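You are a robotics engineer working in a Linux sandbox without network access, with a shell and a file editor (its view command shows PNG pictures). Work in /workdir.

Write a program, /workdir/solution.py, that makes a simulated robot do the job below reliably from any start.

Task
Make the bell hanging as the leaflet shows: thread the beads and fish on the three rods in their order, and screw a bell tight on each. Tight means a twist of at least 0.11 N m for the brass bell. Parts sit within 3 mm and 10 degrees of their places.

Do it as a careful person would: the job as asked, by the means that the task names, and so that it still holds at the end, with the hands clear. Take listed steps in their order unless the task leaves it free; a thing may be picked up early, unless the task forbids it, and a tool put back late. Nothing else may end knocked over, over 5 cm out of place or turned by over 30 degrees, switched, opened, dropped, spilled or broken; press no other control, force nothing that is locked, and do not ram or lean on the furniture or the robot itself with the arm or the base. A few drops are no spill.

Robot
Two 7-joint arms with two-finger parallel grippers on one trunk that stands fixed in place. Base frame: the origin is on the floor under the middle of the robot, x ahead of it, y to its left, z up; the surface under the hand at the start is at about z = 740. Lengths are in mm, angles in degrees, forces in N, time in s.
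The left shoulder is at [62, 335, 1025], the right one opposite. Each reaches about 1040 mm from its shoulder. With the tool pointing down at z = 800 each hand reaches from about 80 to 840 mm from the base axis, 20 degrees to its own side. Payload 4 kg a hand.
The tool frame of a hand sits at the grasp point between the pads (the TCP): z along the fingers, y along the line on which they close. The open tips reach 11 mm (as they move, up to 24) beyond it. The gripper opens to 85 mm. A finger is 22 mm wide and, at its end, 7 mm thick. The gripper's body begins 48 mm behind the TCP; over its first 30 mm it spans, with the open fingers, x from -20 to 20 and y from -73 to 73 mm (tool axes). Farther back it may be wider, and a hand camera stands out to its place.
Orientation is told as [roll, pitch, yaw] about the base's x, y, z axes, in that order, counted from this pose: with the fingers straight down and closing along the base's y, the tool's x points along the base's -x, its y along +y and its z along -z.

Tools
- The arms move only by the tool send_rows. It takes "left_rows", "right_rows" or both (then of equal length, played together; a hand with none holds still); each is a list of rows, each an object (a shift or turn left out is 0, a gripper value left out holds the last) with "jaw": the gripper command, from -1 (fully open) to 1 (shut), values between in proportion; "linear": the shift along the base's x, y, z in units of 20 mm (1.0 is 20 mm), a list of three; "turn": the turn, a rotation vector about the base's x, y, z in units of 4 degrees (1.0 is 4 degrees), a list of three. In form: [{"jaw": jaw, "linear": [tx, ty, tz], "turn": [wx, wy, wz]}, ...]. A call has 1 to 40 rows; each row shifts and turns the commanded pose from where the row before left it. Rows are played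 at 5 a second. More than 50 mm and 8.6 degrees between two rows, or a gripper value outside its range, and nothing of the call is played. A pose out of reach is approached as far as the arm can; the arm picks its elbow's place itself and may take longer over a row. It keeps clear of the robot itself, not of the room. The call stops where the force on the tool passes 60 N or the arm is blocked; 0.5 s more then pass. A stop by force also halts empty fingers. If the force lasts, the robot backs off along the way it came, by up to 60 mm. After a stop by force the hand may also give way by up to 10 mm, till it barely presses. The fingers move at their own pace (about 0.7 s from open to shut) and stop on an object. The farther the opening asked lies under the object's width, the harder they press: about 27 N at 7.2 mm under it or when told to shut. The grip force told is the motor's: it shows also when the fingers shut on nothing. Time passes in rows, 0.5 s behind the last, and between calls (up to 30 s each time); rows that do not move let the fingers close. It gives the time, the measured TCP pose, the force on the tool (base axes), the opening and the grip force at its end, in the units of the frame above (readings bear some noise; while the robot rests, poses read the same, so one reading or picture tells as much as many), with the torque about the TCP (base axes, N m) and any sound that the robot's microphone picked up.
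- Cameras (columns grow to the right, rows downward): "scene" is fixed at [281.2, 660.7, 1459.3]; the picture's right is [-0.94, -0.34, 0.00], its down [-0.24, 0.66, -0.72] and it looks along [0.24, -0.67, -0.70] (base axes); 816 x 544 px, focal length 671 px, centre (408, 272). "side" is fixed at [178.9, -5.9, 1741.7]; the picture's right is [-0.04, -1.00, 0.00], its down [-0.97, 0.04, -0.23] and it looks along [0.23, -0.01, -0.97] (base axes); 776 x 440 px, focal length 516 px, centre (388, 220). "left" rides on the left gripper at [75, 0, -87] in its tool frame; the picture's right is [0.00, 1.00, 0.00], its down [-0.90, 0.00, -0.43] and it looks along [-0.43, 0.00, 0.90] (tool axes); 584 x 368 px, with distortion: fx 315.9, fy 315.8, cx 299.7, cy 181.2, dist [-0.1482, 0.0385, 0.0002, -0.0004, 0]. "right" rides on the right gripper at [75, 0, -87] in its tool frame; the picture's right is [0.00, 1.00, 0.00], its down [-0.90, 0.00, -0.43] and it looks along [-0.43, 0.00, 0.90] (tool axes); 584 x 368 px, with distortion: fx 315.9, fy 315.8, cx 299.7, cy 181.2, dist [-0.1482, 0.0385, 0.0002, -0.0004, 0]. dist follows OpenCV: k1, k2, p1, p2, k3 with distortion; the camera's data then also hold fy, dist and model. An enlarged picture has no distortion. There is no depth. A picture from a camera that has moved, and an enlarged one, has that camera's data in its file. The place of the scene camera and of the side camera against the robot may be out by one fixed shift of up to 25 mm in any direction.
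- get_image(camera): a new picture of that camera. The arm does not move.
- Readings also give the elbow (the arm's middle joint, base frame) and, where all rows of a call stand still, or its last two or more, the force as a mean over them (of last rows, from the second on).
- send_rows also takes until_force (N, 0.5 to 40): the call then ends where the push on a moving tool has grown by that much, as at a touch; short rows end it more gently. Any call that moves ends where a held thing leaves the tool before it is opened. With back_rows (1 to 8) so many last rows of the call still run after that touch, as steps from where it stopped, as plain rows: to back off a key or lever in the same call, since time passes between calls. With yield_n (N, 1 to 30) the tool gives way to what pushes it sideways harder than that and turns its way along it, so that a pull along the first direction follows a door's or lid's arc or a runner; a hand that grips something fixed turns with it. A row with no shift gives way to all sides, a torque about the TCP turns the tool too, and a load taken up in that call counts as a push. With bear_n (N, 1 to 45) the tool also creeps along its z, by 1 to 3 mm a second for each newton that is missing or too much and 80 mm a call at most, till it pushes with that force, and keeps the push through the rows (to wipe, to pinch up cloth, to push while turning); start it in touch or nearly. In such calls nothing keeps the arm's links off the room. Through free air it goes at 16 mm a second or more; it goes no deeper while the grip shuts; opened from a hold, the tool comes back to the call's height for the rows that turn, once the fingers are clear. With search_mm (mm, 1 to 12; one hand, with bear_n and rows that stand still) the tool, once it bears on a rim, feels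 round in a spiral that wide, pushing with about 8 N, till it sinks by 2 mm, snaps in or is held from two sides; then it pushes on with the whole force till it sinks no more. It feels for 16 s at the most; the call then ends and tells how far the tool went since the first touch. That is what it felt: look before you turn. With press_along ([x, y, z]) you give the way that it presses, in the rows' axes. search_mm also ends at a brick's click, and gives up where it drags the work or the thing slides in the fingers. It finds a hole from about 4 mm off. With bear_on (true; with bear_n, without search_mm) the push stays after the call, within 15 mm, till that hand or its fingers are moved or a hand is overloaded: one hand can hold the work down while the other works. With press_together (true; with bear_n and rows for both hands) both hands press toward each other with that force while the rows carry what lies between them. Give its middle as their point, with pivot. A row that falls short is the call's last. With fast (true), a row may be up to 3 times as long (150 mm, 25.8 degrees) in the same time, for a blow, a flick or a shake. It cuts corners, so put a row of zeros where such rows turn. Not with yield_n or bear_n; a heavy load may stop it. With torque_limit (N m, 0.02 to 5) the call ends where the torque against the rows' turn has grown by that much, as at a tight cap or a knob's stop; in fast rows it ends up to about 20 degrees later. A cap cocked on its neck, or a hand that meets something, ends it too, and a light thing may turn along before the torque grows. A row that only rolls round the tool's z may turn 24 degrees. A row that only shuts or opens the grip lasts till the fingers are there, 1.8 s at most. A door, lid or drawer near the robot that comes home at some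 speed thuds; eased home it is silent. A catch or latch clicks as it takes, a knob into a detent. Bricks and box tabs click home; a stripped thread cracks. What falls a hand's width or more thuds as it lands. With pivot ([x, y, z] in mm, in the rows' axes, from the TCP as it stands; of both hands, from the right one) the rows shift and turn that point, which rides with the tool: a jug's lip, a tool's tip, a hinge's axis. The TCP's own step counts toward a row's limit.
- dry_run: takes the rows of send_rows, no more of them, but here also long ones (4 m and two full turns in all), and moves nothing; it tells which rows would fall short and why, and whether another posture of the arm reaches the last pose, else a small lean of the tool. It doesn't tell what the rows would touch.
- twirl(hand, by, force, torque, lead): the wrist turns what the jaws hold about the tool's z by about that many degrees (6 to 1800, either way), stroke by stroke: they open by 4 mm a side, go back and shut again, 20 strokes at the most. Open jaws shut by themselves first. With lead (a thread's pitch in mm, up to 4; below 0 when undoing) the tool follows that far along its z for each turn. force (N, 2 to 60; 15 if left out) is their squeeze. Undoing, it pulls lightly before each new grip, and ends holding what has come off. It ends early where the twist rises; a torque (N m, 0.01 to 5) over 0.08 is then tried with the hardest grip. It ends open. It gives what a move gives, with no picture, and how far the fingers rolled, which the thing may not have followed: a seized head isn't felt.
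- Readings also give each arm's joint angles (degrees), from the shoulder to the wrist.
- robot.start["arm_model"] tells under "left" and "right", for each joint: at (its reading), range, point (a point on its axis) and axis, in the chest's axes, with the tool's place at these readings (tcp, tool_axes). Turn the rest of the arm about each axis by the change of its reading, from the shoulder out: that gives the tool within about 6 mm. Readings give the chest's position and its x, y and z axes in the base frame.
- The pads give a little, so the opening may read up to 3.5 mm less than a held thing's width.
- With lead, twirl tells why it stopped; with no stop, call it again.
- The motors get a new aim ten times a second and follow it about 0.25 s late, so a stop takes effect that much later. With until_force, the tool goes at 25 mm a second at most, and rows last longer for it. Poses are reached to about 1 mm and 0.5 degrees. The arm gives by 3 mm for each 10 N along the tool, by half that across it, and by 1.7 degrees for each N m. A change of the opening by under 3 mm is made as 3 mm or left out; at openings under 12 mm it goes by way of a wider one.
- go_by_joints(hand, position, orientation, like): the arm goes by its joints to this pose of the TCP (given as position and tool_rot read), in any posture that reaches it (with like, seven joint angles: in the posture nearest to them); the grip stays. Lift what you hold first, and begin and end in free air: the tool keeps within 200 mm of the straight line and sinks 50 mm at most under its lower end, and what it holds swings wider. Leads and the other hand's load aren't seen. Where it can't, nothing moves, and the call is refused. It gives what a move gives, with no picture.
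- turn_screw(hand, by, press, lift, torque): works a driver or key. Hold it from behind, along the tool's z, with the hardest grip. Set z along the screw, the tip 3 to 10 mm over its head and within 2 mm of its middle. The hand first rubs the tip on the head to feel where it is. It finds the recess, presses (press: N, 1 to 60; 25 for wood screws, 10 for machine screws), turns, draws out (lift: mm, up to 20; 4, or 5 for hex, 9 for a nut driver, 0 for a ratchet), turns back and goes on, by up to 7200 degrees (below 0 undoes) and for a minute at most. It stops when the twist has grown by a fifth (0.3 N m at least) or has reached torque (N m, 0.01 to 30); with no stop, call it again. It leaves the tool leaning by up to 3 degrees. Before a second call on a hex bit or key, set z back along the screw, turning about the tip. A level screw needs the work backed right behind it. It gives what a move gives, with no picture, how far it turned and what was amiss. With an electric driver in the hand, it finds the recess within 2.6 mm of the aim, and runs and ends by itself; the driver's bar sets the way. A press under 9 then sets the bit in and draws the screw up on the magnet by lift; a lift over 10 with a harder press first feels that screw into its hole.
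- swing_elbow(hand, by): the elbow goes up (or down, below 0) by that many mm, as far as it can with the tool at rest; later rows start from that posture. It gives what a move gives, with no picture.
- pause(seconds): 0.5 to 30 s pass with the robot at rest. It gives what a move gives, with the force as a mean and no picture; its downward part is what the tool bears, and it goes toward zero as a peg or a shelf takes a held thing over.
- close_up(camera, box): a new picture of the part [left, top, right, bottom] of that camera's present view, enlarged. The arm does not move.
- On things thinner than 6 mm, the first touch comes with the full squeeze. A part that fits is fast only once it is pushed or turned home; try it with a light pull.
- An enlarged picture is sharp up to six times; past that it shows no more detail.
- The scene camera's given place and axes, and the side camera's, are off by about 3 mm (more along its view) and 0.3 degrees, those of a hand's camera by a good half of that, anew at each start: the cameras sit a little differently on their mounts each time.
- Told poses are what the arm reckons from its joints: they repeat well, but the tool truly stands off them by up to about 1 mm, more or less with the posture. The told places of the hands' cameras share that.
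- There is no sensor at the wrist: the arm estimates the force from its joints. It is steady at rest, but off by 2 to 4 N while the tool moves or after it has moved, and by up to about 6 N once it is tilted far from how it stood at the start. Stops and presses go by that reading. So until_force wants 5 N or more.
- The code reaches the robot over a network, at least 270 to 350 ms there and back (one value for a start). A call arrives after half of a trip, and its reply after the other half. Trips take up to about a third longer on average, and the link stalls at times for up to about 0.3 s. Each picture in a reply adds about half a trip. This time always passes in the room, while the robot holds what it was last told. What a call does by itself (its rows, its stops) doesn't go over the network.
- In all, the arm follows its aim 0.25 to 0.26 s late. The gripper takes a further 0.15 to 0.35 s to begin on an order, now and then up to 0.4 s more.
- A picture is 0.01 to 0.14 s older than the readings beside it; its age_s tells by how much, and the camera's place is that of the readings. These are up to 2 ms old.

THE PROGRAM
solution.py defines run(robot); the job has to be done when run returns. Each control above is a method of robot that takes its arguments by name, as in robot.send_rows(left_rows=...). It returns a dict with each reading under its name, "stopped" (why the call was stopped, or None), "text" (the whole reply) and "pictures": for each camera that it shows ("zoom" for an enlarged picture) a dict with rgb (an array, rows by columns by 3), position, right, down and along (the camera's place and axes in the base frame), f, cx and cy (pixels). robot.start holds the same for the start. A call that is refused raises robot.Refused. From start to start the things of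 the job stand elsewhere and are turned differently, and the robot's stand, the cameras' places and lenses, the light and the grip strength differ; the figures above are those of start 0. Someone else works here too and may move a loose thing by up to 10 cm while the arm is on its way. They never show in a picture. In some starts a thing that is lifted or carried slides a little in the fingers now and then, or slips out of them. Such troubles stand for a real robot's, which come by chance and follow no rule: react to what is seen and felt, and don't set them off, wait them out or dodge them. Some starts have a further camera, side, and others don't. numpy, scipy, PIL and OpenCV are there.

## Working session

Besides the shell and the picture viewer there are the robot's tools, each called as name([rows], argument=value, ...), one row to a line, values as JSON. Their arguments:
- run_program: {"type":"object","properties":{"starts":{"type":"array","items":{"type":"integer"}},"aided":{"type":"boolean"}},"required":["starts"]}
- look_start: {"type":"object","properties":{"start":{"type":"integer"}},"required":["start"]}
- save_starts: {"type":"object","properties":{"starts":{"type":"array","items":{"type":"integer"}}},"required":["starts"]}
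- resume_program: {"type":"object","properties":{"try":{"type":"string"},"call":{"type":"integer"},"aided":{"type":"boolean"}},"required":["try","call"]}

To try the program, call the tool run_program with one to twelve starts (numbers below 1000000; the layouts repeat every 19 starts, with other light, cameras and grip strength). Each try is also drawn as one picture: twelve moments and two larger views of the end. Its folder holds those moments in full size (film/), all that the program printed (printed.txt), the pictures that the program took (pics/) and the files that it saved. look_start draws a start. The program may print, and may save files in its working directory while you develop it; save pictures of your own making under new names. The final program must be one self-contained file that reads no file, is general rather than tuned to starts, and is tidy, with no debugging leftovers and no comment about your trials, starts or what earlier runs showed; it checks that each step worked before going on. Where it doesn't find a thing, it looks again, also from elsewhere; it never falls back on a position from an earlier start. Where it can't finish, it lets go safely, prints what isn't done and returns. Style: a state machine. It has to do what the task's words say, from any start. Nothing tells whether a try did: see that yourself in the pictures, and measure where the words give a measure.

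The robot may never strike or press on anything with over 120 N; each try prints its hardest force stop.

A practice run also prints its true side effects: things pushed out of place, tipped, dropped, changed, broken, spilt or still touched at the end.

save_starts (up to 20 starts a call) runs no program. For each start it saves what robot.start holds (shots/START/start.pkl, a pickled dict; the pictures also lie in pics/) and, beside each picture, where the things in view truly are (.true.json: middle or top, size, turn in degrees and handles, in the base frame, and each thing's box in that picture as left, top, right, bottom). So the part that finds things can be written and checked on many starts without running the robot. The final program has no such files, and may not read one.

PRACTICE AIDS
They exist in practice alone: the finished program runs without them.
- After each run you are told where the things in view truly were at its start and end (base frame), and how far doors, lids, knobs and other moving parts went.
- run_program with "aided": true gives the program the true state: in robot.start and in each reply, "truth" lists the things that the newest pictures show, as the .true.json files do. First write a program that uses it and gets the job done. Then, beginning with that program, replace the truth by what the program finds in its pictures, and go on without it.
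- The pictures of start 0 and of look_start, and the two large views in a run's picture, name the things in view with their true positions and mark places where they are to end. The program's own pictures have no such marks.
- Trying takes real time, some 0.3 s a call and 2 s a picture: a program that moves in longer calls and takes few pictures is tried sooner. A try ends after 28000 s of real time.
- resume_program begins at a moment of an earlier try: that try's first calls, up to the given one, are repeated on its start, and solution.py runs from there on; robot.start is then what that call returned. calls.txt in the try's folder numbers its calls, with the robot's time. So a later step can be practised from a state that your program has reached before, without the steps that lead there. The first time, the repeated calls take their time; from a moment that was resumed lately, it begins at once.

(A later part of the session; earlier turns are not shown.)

```bash
cd /workdir; ls; wc -l src/* dev/*; cat dev/build.sh; cat src/p0_head.py src/p1_shapes.py
```

```text
dev
pics
runs
shots
solution.py
src
start0
view
    110 src/p0_head.py
    145 src/p1_shapes.py
    245 src/p2_vision.py
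    251 src/p3_find.py
    194 src/p3b_bench.py
    254 src/p4_arm.py
    222 src/p5_plan.py
    382 src/p6_job.py
     22 dev/bias.py
     12 dev/build.sh
     10 dev/cal.pkl
     12 dev/data.py
     31 dev/e1.py
     40 dev/e2.py
     40 dev/e3.py
      7 dev/e4.py
     43 dev/e5.py
     39 dev/e6.py
      9 dev/ed.py
     63 dev/g1.py
    340 dev/handlog.pkl
     40 dev/lab.py
     12 dev/mont.py
     13 dev/rect.py
     11 dev/show.py
      3 dev/step.sh
     16 dev/truth.py
    116 dev/wrap.py
     73 dev/xlib.py
     11 dev/yaws.py
   2766 total
#!/bin/bash
# build.sh [dev]: concatenates src into solution.py
cd /workdir
python - "$1" <<'P'
import sys,glob
files=sorted(glob.glob('src/p*.py'))
s="\n\n\n".join(open(f).read().strip("\n") for f in files)+"\n"
if sys.argv[1]=='dev': s+=open('dev/wrap.py').read()
open('solution.py','w').write(s)
compile(s,'solution.py','exec')
print(files,len(s.splitlines()),'lines')
P
"""Threads the bell hanging as its leaflet shows and screws the three bells tight.

Lengths are in mm, angles in degrees, forces in N; places are in the base frame.
"""
from collections import Counter
from dataclasses import dataclass, field, replace
from enum import Enum, auto
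from functools import lru_cache
from itertools import product

import cv2
import numpy as np
from scipy.spatial.transform import Rotation

X, Y, Z = np.eye(3)
TOOL_DOWN = np.diag([-1.0, 1.0, -1.0])

# Heights and sizes of the kit.
TABLE_Z, MAT_Z, STRIP_Z, HOLDER_Z, BAR_Z = 740.0, 748.0, 758.0, 769.0, 777.0
BAR_SIZE, HOLDER_SIZE, MAT_SIZE, LEAFLET_SIZE = (40.0, 250.0), (90.0, 150.0), (322.0, 671.0), (297.0, 420.0)
LEAFLET_Z, LEAFLET_LEAN = 746.5, 28.5
STRIPS = [((254.0, 56.0), (-105, -35, 35, 105), 20.0),      # size, places and height of the pegs
          ((194.0, 56.0), (-75, 0, 75), 8.0)]
ROD_RADIUS, THREAD_PITCH = 2.5, 0.8
RODS = {"left": (90.0, 71.0), "middle": (0.0, 117.0), "right": (-90.0, 71.0)}  # place, length


# ---------------------------------------------------------------- geometry

def unit(v):
    return v / np.maximum(np.linalg.norm(v, axis=-1, keepdims=True), 1e-12)


def turn(axis, degrees=1.0):
    """The rotation matrix for the rotation vector axis * degrees."""
    return cv2.Rodrigues(np.radians(np.asarray(axis, float) * degrees))[0]


def turn_of(matrix):
    """The rotation vector of a rotation matrix, in degrees."""
    return Rotation.from_matrix(matrix).as_rotvec(degrees=True)


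def angle(a, b):
    return float(np.degrees(np.arctan2(np.linalg.norm(np.cross(a, b)), a @ b)))


def wrap(degrees):
    return (degrees + 180.0) % 360.0 - 180.0


def swing(a, b):
    """The shortest rotation vector that takes direction a to direction b."""
    return unit(np.cross(a, b)) * angle(a, b)


def heading(v):
    return float(np.degrees(np.arctan2(v[1], v[0])))


def tool_turn(yaw, pitch=0.0):
    """Tool axes with the camera looking along yaw; pitch leans the fingers that way."""
    return turn(Z, yaw) @ turn(Y, -pitch) @ TOOL_DOWN


@dataclass
class Pose:
    p: np.ndarray
    R: np.ndarray = field(default_factory=lambda: np.eye(3))

    def __matmul__(self, other):
        return Pose(self.p + self.R @ other.p, self.R @ other.R)

    def inverse(self):
        return Pose(-self.R.T @ self.p, self.R.T)

    def to_base(self, points):
        return np.asarray(points) @ self.R.T + self.p

    def to_local(self, points):
        return (np.asarray(points) - self.p) @ self.R

    def shifted(self, by):
        return Pose(self.p + by, self.R)

    def backed(self, by):
        """This tool pose drawn back along its fingers."""
        return self.shifted(-by * self.R[:, 2])

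    def at_height(self, z):
        return Pose(np.array([self.p[0], self.p[1], z]), self.R)

    def lean_and_yaw(self):
        """A tool's axes, split into a lean from the vertical and a yaw."""
        lean = swing(-Z, self.R[:, 2])
        return lean, heading(-(turn(lean).T @ self.R)[:, 0])


def between(a, b, step, yaw_change=None):
    """Tool poses from a to b, at most step mm and 7 degrees apart."""
    (lean_a, yaw_a), (lean_b, yaw_b) = a.lean_and_yaw(), b.lean_and_yaw()
    if yaw_change is None:
        yaw_change = wrap(yaw_b - yaw_a)
    sweep = np.linalg.norm(lean_b - lean_a) + abs(yaw_change)
    count = int(np.ceil(max(np.linalg.norm(b.p - a.p) / step, sweep / 7.0, 1e-6)))
    return [Pose(a.p + s * (b.p - a.p),
                 turn(lean_a + s * (lean_b - lean_a)) @ tool_turn(yaw_a + s * yaw_change))
            for s in np.arange(1, count + 1) / count]


# ---------------------------------------------------------------- shapes

def ring(radius, z, count=40):
    a = np.linspace(0, 2 * np.pi, count, endpoint=False)
    return np.c_[radius * np.cos(a), radius * np.sin(a), np.full(count, z)]


def lathe(profile, count=40):
    return np.vstack([ring(r, z, count) for r, z in profile])


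def box_corners(low, high):
    return np.array([[x, y, z] for x in (low[0], high[0]) for y in (low[1], high[1])
                     for z in (low[2], high[2])], float)


def rectangle(size, grow=0.0):
    return np.array([[1, 1, 0], [-1, 1, 0], [-1, -1, 0], [1, -1, 0]]) * np.r_[np.array(size) / 2 + grow, 0]


def block(size, depth, grow=0.0):
    """The corners of a box whose top is a rectangle about the origin."""
    return np.vstack([rectangle(size, grow), rectangle(size, grow) - depth * Z])


def fish_slab(outline, bevel=0.7):
    """A convex side outline (x, z) drawn out to the fish's thickness, with its edges broken."""
    outline = np.array(outline, float)
    inner = outline - bevel * unit(outline - outline.mean(0))
    return np.vstack([np.insert(o, 1, y, axis=1)
                      for o, y in ((outline, 7 - bevel), (outline, bevel - 7), (inner, 7), (inner, -7))])


@dataclass
class Crease:
    """A closed sharp edge that shows inside a shape's outline."""
    line: np.ndarray
    facing: np.ndarray
    weight: float
    lighter: int = 0         # 1 where its outside is the lighter side, -1 its inside, 0 either
    seen_within: float = 80.0


@dataclass
class Shape:
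    """A rigid thing as convex pieces, with the sharp edges that show inside its outline."""
    name: str
    pieces: list
    creases: list = ()
    half_height: float = 0.0
    width: float = 0.0       # between the pads, when held for threading

    def __post_init__(self):
        self.points = np.vstack(self.pieces)
        self.radius = np.linalg.norm(self.points, axis=1).max()


def hole_creases(z, mouth):
    """The chamfered ends of a bore along z."""
    return [crease for s in (1, -1) for crease in (Crease(ring(mouth, s * z), s * Z, 0.7),
                                                   Crease(ring(2.9, s * (z - mouth + 2.9)), s * Z, 1.5, 1, 50))]


def bead_shape():
    half = [(10.47, 3.0), (10.0, 5.0), (8.9, 6.9), (7.25, 8.5)]
    creases = hole_creases(8.5, 4.15) + [Crease(ring(7.25, s * 8.5), s * Z, 0.7) for s in (1, -1)]
    return Shape("bead", [lathe(half + [(r, -z) for r, z in half])], creases, 8.5, 21.0)


def fish_shape():
    """The hole runs along z through the origin; the tail points along x."""
    a = np.linspace(0, 2 * np.pi, 48, endpoint=False)
    body = np.c_[np.minimum(23 * np.cos(a), 21.9), np.clip(15.5 * np.sin(a), -14.5, 14.5)]
    fins = [[(20.5, 0), (21.9, s * 4.8), (34.1, s * 12.2), (31.4, 0)] for s in (1, -1)]
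    side = np.r_[body[3:46], [(21.9, -4.8), (34.1, -12.2), (31.4, 0), (34.1, 12.2), (21.9, 4.8)]]
    creases = hole_creases(14.5, 3.9) + [Crease(np.insert(side * 0.985, 1, s * 6.7, axis=1), s * Y, 0.3)
                                    for s in (1, -1)]
    return Shape("fish", [fish_slab(o) for o in [body] + fins], creases, 14.5, 14.0)


def bell_shape():
    """The mouth opens along z."""
    cup = [(7.0, -10.5), (10.6, -8.3), (13.5, -5.2), (15.3, -1.7), (16.1, 2.0), (16.2, 17.0)]
    pieces = [lathe([(7.0, -20.0), (7.0, -9.5)]), lathe(cup), lathe([(16.2, 16.5), (17.3, 19.0), (17.3, 20.0)])]
    creases = [Crease(ring(17.3, 20.0), Z, 0.5), Crease(ring(16.1, 20.0), Z, 1.5, 1),
               Crease(ring(3.0, 15.5), Z, 2.0, -1, 45)]
    return Shape("bell", pieces, creases, 20.0, 33.2)


def rod_shape(y, length, start=0.0):
    """A rod, from the middle of the bar's top; the bar runs along y."""
    return Shape("rod", [lathe([(ROD_RADIUS, start), (ROD_RADIUS, length - 1.2), (1.4, length)], 24) + y * Y])


def plate(size):
    return Shape("plate", [rectangle(size)])


BEAD, FISH, BELL, BAR = bead_shape(), fish_shape(), bell_shape(), plate(BAR_SIZE)
LEAFLET = Shape("leaflet", [rectangle(LEAFLET_SIZE) + LEAFLET_SIZE[0] / 2 * X])   # from its lower edge
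ROD_SHAPES = {name: rod_shape(*rod) for name, rod in RODS.items()}


def tip_reach(gap):
    """How far the finger tips stand out beyond the TCP at this opening."""
    return np.sqrt(57.15 ** 2 - (gap / 2 - 5) ** 2) - 32.3


def hand_boxes(gap, shut_to=None):
    """The hand as boxes (low and high corner) in its tool frame, pads first.

    With shut_to, the fingers take up all the room that they sweep in closing to that opening.
    """
    shut_to = gap if shut_to is None else shut_to
    inner, outer, tip, root = shut_to / 2, gap / 2, tip_reach(shut_to), tip_reach(gap)
    finger = [((-11, inner, root - 38), (11, outer + 7, tip)),
              ((-10, inner + 7, root - 42), (10, outer + 14, tip - 6)),
              ((-14, inner, root - 64), (14, outer + 33, tip - 41))]
    boxes = [box for low, high in finger
             for box in ((low, high), ((low[0], -high[1], low[2]), (high[0], -low[1], high[2])))]
    boxes += [((-18, -outer - 42, -50), (18, -min(inner, 9), tip - 60)),
              ((-18, min(inner, 9), -50), (18, outer + 42, tip - 60)),
              ((-20, -73, -100), (20, 73, -48)),        # body
              ((-57, -17, -126), (-30, 17, -82)),       # box opposite the camera
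              ((62, -15, -122), (99, 15, -83)),         # camera
              ((30, -8, -135), (70, 8, -100)),          # its stalk
              ((30, -49, -182), (76, 49, -143)),        # module on the wrist
              ((-40, -40, -200), (40, 40, -98)),
              ((-48, -48, -360), (48, 48, -200))]
    return np.array(boxes, float)


@lru_cache(maxsize=None)
def hand_points(opening, width):
    """Points on the skin of the fingers, and of the rest of the hand, as it shuts from opening to width."""
    skins = []
    for i, (low, high) in enumerate(hand_boxes(opening, width)):
        if high[2] < -60:
            low, high = low - 3, high + 3
        counts = np.ceil((high - low) / (3 if i < 4 else 5 if high[2] > -135 else 15)).astype(int) + 1
        grid = np.stack(np.meshgrid(*map(np.linspace, low, high, counts)), -1).reshape(-1, 3)
        skins.append(grid[np.any((grid == low) | (grid == high), axis=1)])
    return np.vstack(skins[:4]), np.vstack(skins[4:])
```

```bash
cd /workdir; cat src/p2_vision.py src/p3_find.py
```

```text
# ---------------------------------------------------------------- pictures

FLAT = (0.1, 0.01, 0.01)     # the doubt in height and tilt of a thing that lies on a known level


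def camera_pose(picture):
    axes = np.array([picture["right"], picture["down"], picture["along"]], float).T
    return Pose(np.array(picture["position"], float), axes)


def sample(image, uv):
    """The image at the pixel places uv (rows by columns by 2)."""
    uv = uv.astype(np.float32)
    return cv2.remap(image, uv[..., 0], uv[..., 1], cv2.INTER_LINEAR, borderMode=cv2.BORDER_REPLICATE)


class View:
    """An undistorted picture from a hand's camera, and where it was taken from."""

    def __init__(self, picture, tool, gap, mount_error):
        self.rgb = picture["rgb"].astype(np.float32) / 255
        self.f, self.centre = picture["f"], np.array([picture["cx"], picture["cy"]]) - 0.5
        self.tool, self.told = tool, camera_pose(picture)
        self.correct(mount_error)
        self.clear = np.zeros(self.rgb.shape[:2], np.uint8)
        self.clear[2:-2, 2:-2] = 1
        for low, high in hand_boxes(gap)[:8]:
            self.hide(tool.to_base(box_corners(low, high)))
        red, green, blue = cv2.split(cv2.GaussianBlur(self.rgb, (0, 0), 0.7))
        self.tones = cv2.merge([(red + green + blue) / 3, 1.3 * (red - green), (red + green) / 2 - blue])

    def correct(self, mount_error):
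        """Sets the camera off its told place by a shift and a turn in the tool's axes."""
        R = self.tool.R
        self.camera = Pose(self.told.p + R @ mount_error.p, R @ mount_error.R @ R.T @ self.told.R)

    def project(self, points):
        seen = self.camera.to_local(points)
        return seen[..., :2] / np.maximum(seen[..., 2:], 1.0) * self.f + self.centre

    def scale(self, point):
        """Pixels per mm at that point."""
        return self.f / max(self.camera.to_local(point)[2], 1.0)

    def on_level(self, uv, z):
        """Where the rays through the pixels meet the level z."""
        x = (np.asarray(uv, float) - self.centre) / self.f
        rays = np.concatenate([x, np.ones_like(x[..., :1])], -1) @ self.camera.R.T
        return self.camera.p + rays * (z - self.camera.p[2]) / np.minimum(rays[..., 2:], -1e-3)

    def paint(self, mask, points, value, grow=0.0):
        """Fills the picture of a convex thing, cut off 30 mm before the lens, and grow mm round it."""
        depths = self.camera.to_local(points)[:, 2] - 30
        cuts = [a + (b - a) * da / (da - db) for b, db in zip(points[depths <= 0], depths[depths <= 0])
                for a, da in zip(points[depths > 0], depths[depths > 0])]
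        points = np.vstack([points[depths > 0], *cuts])
        if len(points):
            hull = cv2.convexHull(np.round(self.project(points)).astype(np.int32))
            cv2.fillConvexPoly(mask, hull, value)
            if grow:
                width = 2 * grow * min(self.scale(points.mean(0)), 10.0)
                cv2.polylines(mask, [hull], True, value, max(1, int(width)))

    def hide(self, points, grow=0.0):
        """Marks what lies behind this convex thing as not to be seen."""
        self.paint(self.clear, points, 0, grow)

    def shows(self, uv):
        u, v = np.moveaxis(np.round(uv).astype(int), -1, 0)
        height, width = self.clear.shape
        return self.clear[np.clip(v, 0, height - 1), np.clip(u, 0, width - 1)] > 0


@dataclass
class Outline:
    """Samples of the edges that a shape shows in a view."""
    points: np.ndarray
    uv: np.ndarray
    normals: np.ndarray
    weights: np.ndarray
    lighter: np.ndarray
    outer: np.ndarray

    def only(self, keep):
        return Outline(*(a[keep] for a in vars(self).values()))


def outline(shape, pose, view, spacing=1.0):
    """The shape's edges, sampled every spacing mm; the normals point outward."""
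    gap_px = spacing * view.scale(pose.p)
    hulls, lines = [], []
    for piece in shape.pieces:
        points = pose.to_base(piece)
        uv = view.project(points)
        order = cv2.convexHull(uv.astype(np.float32), returnPoints=False)[:, 0]
        hulls.append(uv[order])
        lines.append((points[order], uv[order], 1.0, 0))
    to_camera = unit(pose.to_local(view.camera.p))
    for crease in shape.creases:
        if to_camera @ crease.facing > np.cos(np.radians(crease.seen_within)):
            points = pose.to_base(crease.line)
            uv = view.project(points)
            way = 1 if cv2.contourArea(uv.astype(np.float32), True) > 0 else -1
            lines.append((points[::way], uv[::way], crease.weight, crease.lighter))
    found = []
    for i, (points, uv, weight, lighter) in enumerate(lines):
        edges = np.roll(uv, -1, 0) - uv
        lengths = np.linalg.norm(edges, axis=1) + 1e-9
        ends = np.cumsum(lengths)
        count = max(int(ends[-1] / gap_px), 4)
        at = (np.arange(count) + 0.5) * ends[-1] / count
        k = np.searchsorted(ends, at)
        part = (1 - (ends[k] - at) / lengths[k])[:, None]
        places = points[k] + part * (points[(k + 1) % len(points)] - points[k])
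        seen = view.project(places)
        keep = np.ones(count, bool)
        for j, hull in enumerate(hulls if i < len(hulls) else []):
            if j != i:
                outward = unit(np.roll(hull, -1, 0) - hull) @ [[0, -1], [1, 0]]
                keep &= (seen @ outward.T - (hull * outward).sum(1)).max(1) > (-0.01 if j > i else 0.2)
        normals = (edges[k] / lengths[k, None]) @ [[0, -1], [1, 0]]
        found.append((places[keep], seen[keep], normals[keep],
                      *(np.full(keep.sum(), a) for a in (weight, lighter, i < len(hulls)))))
    return Outline(*map(np.concatenate, zip(*found)))


def nearest_edges(view, line, reach):
    """How far along its normal (pixels) each sample finds an edge, and how distinct that is (0 to 1)."""
    scale = view.scale(line.points.mean(0))
    stride = max(1.0, reach * scale / 12)
    half = int(max(reach * scale / stride, 2.0)) + 3
    offsets = np.arange(-half, half + 1) * stride
    across = line.uv[:, None] + offsets[:, None] * line.normals[:, None]
    along = stride * line.normals[:, None] @ [[0, -1], [1, 0]]
    tones = sum(sample(view.tones, across + k * along) for k in (-1, 0, 1)) / 3
    change = (tones[:, 2:] - tones[:, :-2]) / (0.1 + tones[:, :, :1].mean(1, keepdims=True))
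    slope = np.where(line.lighter[:, None] == 0, np.linalg.norm(change, axis=2),
                     np.maximum(line.lighter[:, None] * change[..., 0], 0))
    before, middle, after = slope[:, :-2], slope[:, 1:-1], slope[:, 2:]
    offsets = offsets[2:-2]
    merit = np.sqrt(middle) * ((middle >= before) & (middle > after))
    merit *= np.exp(-0.5 * (offsets / max(0.7 * reach * scale, 1.5)) ** 2)
    best = merit.argmax(1)
    a, b, c = (s[np.arange(len(best)), best] for s in (before, middle, after))
    shift = np.clip(0.5 * (a - c) / np.minimum(a - 2 * b + c, -1e-6), -0.5, 0.5)
    distinct = b ** 2 / (b ** 2 + 0.08 ** 2) * (merit.max(1) > 0)
    return offsets[best] + shift * stride, distinct


@dataclass
class Matches:
    """Edge samples, the way each has to move to meet the picture's edge, and by how much."""
    points: np.ndarray
    ways: np.ndarray
    misses: np.ndarray
    weights: np.ndarray
    hits: np.ndarray
    wanted: np.ndarray

    def rows(self, pivot):
        """How the misses answer to a shift and to a turn about the pivot."""
        return np.c_[self.ways, np.radians(np.cross(self.points - pivot, self.ways))]

    def share(self):
        """The share of the edges that the pictures bear out."""
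        return self.hits.sum() / max(self.wanted.sum(), 1e-9)

    def merit(self):
        """The length of edge that is borne out, less what chance would give."""
        return self.hits.sum() - 0.25 * self.wanted.sum()


def match(shapes, pose, views, reach, spacing=1.0):
    found = [(np.zeros((0, 3)),) * 2 + (np.zeros(0),) * 4]
    for view in views:
        for shape in shapes:
            line = outline(shape, pose, view, spacing)
            line = line.only(view.shows(line.uv))
            if len(line.uv) < 3:
                continue
            misses, distinct = nearest_edges(view, line, reach)
            depth = view.camera.to_local(line.points)[:, 2]
            misses *= depth / view.f
            x = (line.uv - view.centre) / view.f
            ways = np.c_[line.normals, -(line.normals * x).sum(1)] @ view.camera.R.T
            close = np.exp(-0.5 * (misses / np.maximum(0.35, 0.7 * depth / view.f)) ** 2)
            weights = line.weights * spacing
            found.append((line.points, ways, misses, weights * distinct, weights * distinct * close, weights))
    return Matches(*map(np.concatenate, zip(*found)))


def robust_step(rows, misses, weights, reach, stiffness, pull):
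    """The least-squares step, held by a prior, that heeds only the misses that agree."""
    step = np.zeros(len(pull))
    for _ in range(4):
        w = weights / 0.5 ** 2 / (1 + ((misses - rows @ step) / (0.35 * reach)) ** 2) ** 2
        step = np.linalg.solve(stiffness + rows.T @ (w[:, None] * rows),
                               stiffness @ pull + rows.T @ (w * misses))
    return step


def fit(shapes, pose, views, doubt, axes=np.eye(3), reach=3.0, spacing=1.0):
    """Moves the shapes, as one body, onto the edges in the views.

    doubt tells how far the pose may be out: three shifts and three turns, along axes.
    Returns the pose and how its edges match there.
    """
    frame = np.kron(np.eye(2), axes)
    stiffness = frame @ np.diag(np.asarray(doubt, float) ** -2) @ frame.T
    first = pose
    for span in np.r_[np.geomspace(reach, 0.6, 6), 0.6]:
        found = match(shapes, pose, views, span, spacing)
        pull = np.r_[first.p - pose.p, turn_of(first.R @ pose.R.T)]
        step = robust_step(found.rows(pose.p), found.misses, found.weights, span, stiffness, pull)
        pose = Pose(pose.p + step[:3], turn(step[3:]) @ pose.R)
    return pose, found


def calibrate(bar, views):
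    """Finds how a hand's camera truly sits on it from views of the bare bar, and the bar with it.

    Unknown are the bar's x, y and yaw, the camera's shift and turn in the tool frame, and for
    each view the little by which the tool stood off its told place.
    """
    shapes = [BAR, *ROD_SHAPES.values()]
    doubt = np.r_[20, 20, 5, 3, 3, 4, 0.3, 0.3, 0.3, np.full(3 * len(views), 0.3)]
    x = np.zeros(len(doubt))
    for span in np.r_[np.geomspace(6.0, 0.7, 8), 0.7, 0.7]:
        pose = Pose(bar.p + [x[0], x[1], 0], turn(Z, x[2]) @ bar.R)
        error = Pose(x[3:6], turn(x[6:9]))
        blocks, found = [], []
        for i, view in enumerate(views):
            view.correct(error)
            seen = match(shapes, pose.shifted(x[9 + 3 * i:12 + 3 * i]), [view], span, 2.0)
            block = np.zeros((len(seen.misses), len(x)))
            block[:, :3] = seen.rows(pose.p)[:, [0, 1, 5]]
            block[:, 3:9] = -seen.rows(view.camera.p) @ np.kron(np.eye(2), view.tool.R)
            block[:, 9 + 3 * i:12 + 3 * i] = seen.ways
            blocks.append(block)
            found.append(seen)
        x += robust_step(np.vstack(blocks), np.concatenate([f.misses for f in found]),
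                         np.concatenate([f.weights for f in found]), span, np.diag(doubt ** -2), -x)
    return pose, error, min(f.share() for f in found)


# ---------------------------------------------------------------- finding things

PAINT_HUES = {"red": (-12, 10), "orange": (11, 24), "gold": (23, 64), "green": (85, 165), "blue": (205, 240)}
LEAST_SATURATION = np.array([(20, 0.42), (26, 0.58), (38, 0.58), (48, 0.45), (56, 0.36), (85, 0.33),
                             (165, 0.33), (205, 0.40)]).T     # by hue: highest where bare wood lies
KINDS = {"red bead": (BEAD, "red"), "yellow bead": (BEAD, "gold"), "white bead": (BEAD, "white"),
         "green fish": (FISH, "green"), "orange fish": (FISH, "orange"), "blue fish": (FISH, "blue"),
         "bell": (BELL, "gold")}
MAT_TINT = np.array([0.94, 1.0, 1.06])


def colour_maps(view, mat=None):
    """For each colour, how like it each pixel is: from -1 to 1, and 0 where the view is hidden.

    The mat, given by its corners, sets the white balance and the measure of what is dark.
    """
    rgb, dark = cv2.GaussianBlur(view.rgb, (0, 0), 0.8), 0.3
    on_mat = np.zeros_like(view.clear)
    if mat is not None:
        view.paint(on_mat, mat, 1)
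    pixels = rgb[(on_mat & view.clear) > 0][::5]
    pixels = pixels[np.ptp(pixels, axis=1) < 0.3 * pixels.max(1)]
    if len(pixels) > 800:
        grey = np.median(pixels, axis=0) / MAT_TINT
        dark = grey.mean()
        rgb = rgb * np.clip(dark / grey, 0.85, 1.18).astype(np.float32)
    hue, saturation, value = cv2.split(cv2.cvtColor(rgb, cv2.COLOR_RGB2HSV))
    scale, maps = view.scale(view.on_level(view.centre, MAT_Z)), {}
    vivid = (saturation - np.interp(hue, *LEAST_SATURATION)) / 0.08
    speck = cv2.getStructuringElement(cv2.MORPH_ELLIPSE, (2 * int(2 * scale) + 1,) * 2)
    for name, (first, last) in PAINT_HUES.items():
        in_range = ((last - first) / 2 - np.abs(wrap(hue - (first + last) / 2))) / 3
        maps[name] = cv2.morphologyEx(np.minimum(vivid, in_range).astype(np.float32), cv2.MORPH_CLOSE, speck)
    light, pale = (value / dark - 1.45) / 0.2, rgb.min(2)
    ground = cv2.morphologyEx(pale, cv2.MORPH_OPEN, np.ones((int(30 * scale),) * 2))
    maps["paper"] = np.minimum(light, (0.17 - saturation) / 0.04)
    maps["white"] = np.minimum(maps["paper"], ((pale - ground) / (ground + 0.1) - 0.2) / 0.1)
    maps["wood"] = np.minimum(light, (saturation - 0.25) / 0.05)
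    maps["dark"] = np.minimum(-light, (0.3 - saturation) / 0.05)
    return {name: (np.clip(m, -1, 1) * view.clear).astype(np.float32) for name, m in maps.items()}


class Plan:
    """A map of the table from above: rows run along x, columns along y."""

    def __init__(self, low, high, cell):
        self.low, self.cell = np.array(low[:2], float), cell
        self.size = tuple(np.ceil((np.array(high[:2]) - self.low) / cell).astype(int))

    def places(self, z):
        rows, columns = np.indices(self.size) * self.cell
        return np.dstack([rows + self.low[0], columns + self.low[1], np.full(self.size, z)])

    def index(self, points):
        cells = np.round((np.asarray(points)[..., :2] - self.low) / self.cell).astype(int)
        return tuple(np.moveaxis(np.clip(cells, 0, np.array(self.size) - 1), -1, 0))

    def footprint(self, points):
        mask = np.zeros(self.size, np.uint8)
        corners = (points[:, 1::-1] - self.low[::-1]) / self.cell
        cv2.fillConvexPoly(mask, cv2.convexHull(np.round(16 * corners).astype(np.int32)), 1, shift=4)
        return mask > 0

    def mosaic(self, views, maps, z):
        """The mean of the views' maps over the level z."""
        places, total, count = self.places(z), 0.0, 1e-6
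        for view, likeness in zip(views, maps):
            uv = view.project(places)
            total, count = total + sample(likeness, uv) * view.shows(uv), count + view.shows(uv)
        return (total / count).astype(np.float32)

    def best_place(self, likeness, inner, outer, z, yaws):
        """Where the patch inner lies on the colour, with the rest of outer off it, and how well (to 1)."""
        half = self.cell * np.ceil(np.linalg.norm(outer, axis=1).max() / self.cell)
        around = Plan([-half, -half], [half + self.cell] * 2, self.cell)
        best = (-np.inf, None)
        for yaw in yaws:
            R = turn(Z, yaw)
            inside = around.footprint(inner @ R.T)
            rim = around.footprint(outer @ R.T) & ~inside
            kernel = (inside / inside.sum() - rim / rim.sum()) / 2
            scores = cv2.filter2D(likeness, -1, kernel.astype(np.float32), borderType=cv2.BORDER_CONSTANT)
            _, score, _, (column, row) = cv2.minMaxLoc(scores)
            if score > best[0]:
                best = (score, Pose(np.r_[self.low + self.cell * np.array([row, column]), z], R))
        return best[1], best[0]


@dataclass(eq=False)
class Part:
    kind: str
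    pose: Pose
    share: float = 0.0
    merit: float = 0.0
    views: int = 0
    failures: int = 0

    @property
    def shape(self):
        return KINDS[self.kind][0]

    @property
    def paint(self):
        return KINDS[self.kind][1]

    def points(self):
        return self.pose.to_base(self.shape.points)

    def tilt(self):
        return angle(self.pose.R[:, 2], Z)

    def fitted(self, views, doubt, **options):
        """This part, moved onto its edges in the views."""
        pose, found = fit([self.shape], self.pose, views, doubt, **options)
        return replace(self, pose=pose, share=found.share(), merit=found.merit(), views=len(views))

    def overlaps(self, other):
        """Whether the two are sightings of the same thing."""
        apart = np.linalg.norm((self.pose.p - other.pose.p)[:2])
        return self.paint == other.paint and apart < (17 if self.shape is other.shape is BEAD else 24)

    def silhouette(self, view, grow=0.0):
        mask = np.zeros_like(view.clear)
        for piece in self.shape.pieces:
            view.paint(mask, self.pose.to_base(piece), 1, grow)
        return mask > 0

    def seen(self, view):
        """The share of it that lies in the open in this view."""
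        return view.shows(view.project(self.points()[::7])).mean()

    def cover(self, view, maps):
        """The share of what shows of it that has its colour."""
        shown = self.silhouette(view) & (view.clear > 0)
        return (maps[self.paint][shown] > 0).sum() / max(shown.sum(), 1)

    def spill(self, view, maps):
        """The share of its near surroundings that has its colour too."""
        around = self.silhouette(view, 6.0) & ~self.silhouette(view, 2.0) & (view.clear > 0)
        return (maps["paper" if self.paint == "white" else self.paint][around] > 0).sum() / max(around.sum(), 1)


def attitudes(shape):
    """The ways in which a part can lie, each with the pieces of it that show its colour then."""
    yaws = [turn(Z, yaw) for yaw in range(0, 360, 15)]
    if shape is FISH:
        turns = yaws + [R @ turn(X, 90) for R in yaws]
    elif shape is BELL:
        turns = [np.eye(3), turn(X, 180)] + [R @ turn(X, tilt) for R in yaws for tilt in (68, 88)]
    else:
        turns = [np.eye(3)] + [R @ turn(X, 90) for R in yaws[:12:2]]
    mouth_only = [(np.eye(3), shape.pieces[-1:])] if shape is BELL else []    # its wall mirrors the mat
    return [(R, shape.pieces) for R in turns] + mouth_only


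def rest_height(shape, R):
    return -(shape.points @ R[2]).min()


def guesses(view, likeness, seed, kind, level):
    """The part in each attitude, laid over the colour near the pixel seed, with the area (mm2) it gains."""
    shape, half, shift = KINDS[kind][0], 40, 22
    scale = view.scale(view.on_level(seed, level + 12))
    steps = np.arange(-half - shift, half + shift + 1) * scale
    patch = sample(likeness, seed + np.dstack(np.meshgrid(steps, steps)))
    found = []
    for R, pieces in attitudes(shape):
        z = level + rest_height(shape, R)
        pose = Pose(view.on_level(seed, z), R)
        mask = np.zeros((2 * half + 1,) * 2, np.float32)
        for piece in pieces:
            corners = (view.project(pose.to_base(piece)) - seed) / scale + half
            cv2.fillConvexPoly(mask, cv2.convexHull(np.round(corners).astype(np.int32)), 1.0)
        _, area, _, place = cv2.minMaxLoc(cv2.matchTemplate(patch, mask, cv2.TM_CCORR))
        middle = view.on_level(seed + (np.array(place) - shift) * scale, z)
        found.append((area, Part(kind, Pose(middle, R))))
    return found


def distinct(parts, count):
    """The first few of these parts that differ plainly in kind or attitude."""
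    def unlike(a, b):
        axes = (0, 2) if a.shape is FISH else (2,)
        return a.kind != b.kind or any(angle(a.pose.R[:, k], b.pose.R[:, k]) > 25 for k in axes)

    kept = []
    for part in parts:
        if len(kept) < count and all(unlike(part, other) for other in kept):
            kept.append(part)
    return kept


def spot(view, maps, level_at):
    """For each loose part that shows in the view, the likeliest ways to read it, the best first."""
    found = []
    scale = view.scale(view.on_level(view.centre, MAT_Z))
    for paint in dict.fromkeys(paint for _, paint in KINDS.values()):
        likeness = maps[paint].copy()
        seeds = cv2.GaussianBlur(likeness, (0, 0), 3.5 * scale)
        for _ in range(12):
            _, strength, _, seed = cv2.minMaxLoc(seeds)
            if strength < 0.15:
                break
            cv2.circle(seeds, seed, int(18 * scale), -1.0, -1)
            level = level_at(view.on_level(seed, MAT_Z + 10))
            options = sorted((guess for kind in KINDS if KINDS[kind][1] == paint
                              for guess in guesses(view, likeness, np.array(seed, float), kind, level)),
                             key=lambda guess: -guess[0])
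            parts = [part for area, part in options if area > max(0.55 * options[0][0], 70)]
            parts = distinct([part for part in parts if part.tilt() < 1][:1] + parts, 5)
            parts = sorted((part.fitted([view], (5, 5, 2, 5, 5, 10), reach=4, spacing=2.0) for part in parts),
                           key=lambda part: -part.merit)
            if parts and parts[0].merit > 0:
                taken = parts[0].silhouette(view, 4.0)
                likeness[taken], seeds[taken] = -1.0, -1.0
                if parts[0].seen(view) > 0.6 and parts[0].spill(view, maps) < 0.25:
                    found.append([part for part in parts if part.merit > 0.3 * parts[0].merit])
    return found


def turned_to_hole(bead, view):
    """The bead, turned so that its hole lies on the darkest spot that it shows."""
    scale, middle = view.scale(bead.pose.p), view.project(bead.pose.p)
    steps = np.arange(-14, 14.1, 0.5)
    offsets = np.dstack(np.meshgrid(steps, steps))
    light = sample(view.tones, middle + offsets * scale)[..., 0] + 0.05
    pit = cv2.GaussianBlur(light, (0, 0), 2.5) / cv2.GaussianBlur(light, (0, 0), 7.0)
    within = np.linalg.norm(offsets, axis=2) < 7.0
    across = offsets[within][pit[within].argmin()] / 7.5
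    axis = view.camera.R[:, :2] @ across + np.sqrt(1 - across @ across) * unit(view.camera.p - bead.pose.p)
    return replace(bead, pose=Pose(bead.pose.p, turn(swing(Z, axis))))


def measure(readings, eyes, views):
    """The reading of a part that several views bear out best, placed by all of them together.

    eyes tells from where each reading was made, as its depth along that ray is in doubt.
    """
    spacing = 1.0 if views[-1].scale(readings[0].pose.p) > 2.5 else 2.0
    doubt, rises = ((5, 5, 5, 12, 12, 10), (0, -5, 5, -10, 10)) if len(views) > 1 else ((5, 5, 1, 8, 8, 10), (0,))
    parts = []
    for part in readings:
        ray = part.pose.p - eyes[part]
        pose = max((part.pose.shifted(rise * ray / ray[2]) for rise in rises),
                   key=lambda pose: match([part.shape], pose, views, 1.5, 2.0).share())
        parts.append(Part(part.kind, pose).fitted(views, doubt, spacing=spacing))
    best = max(parts, key=lambda part: part.merit)
    if best.shape is BEAD:
        turned = turned_to_hole(best, views[-1]).fitted(views, doubt, reach=2, spacing=spacing)
        best = max(best, turned, key=lambda part: part.merit)
    return best
```

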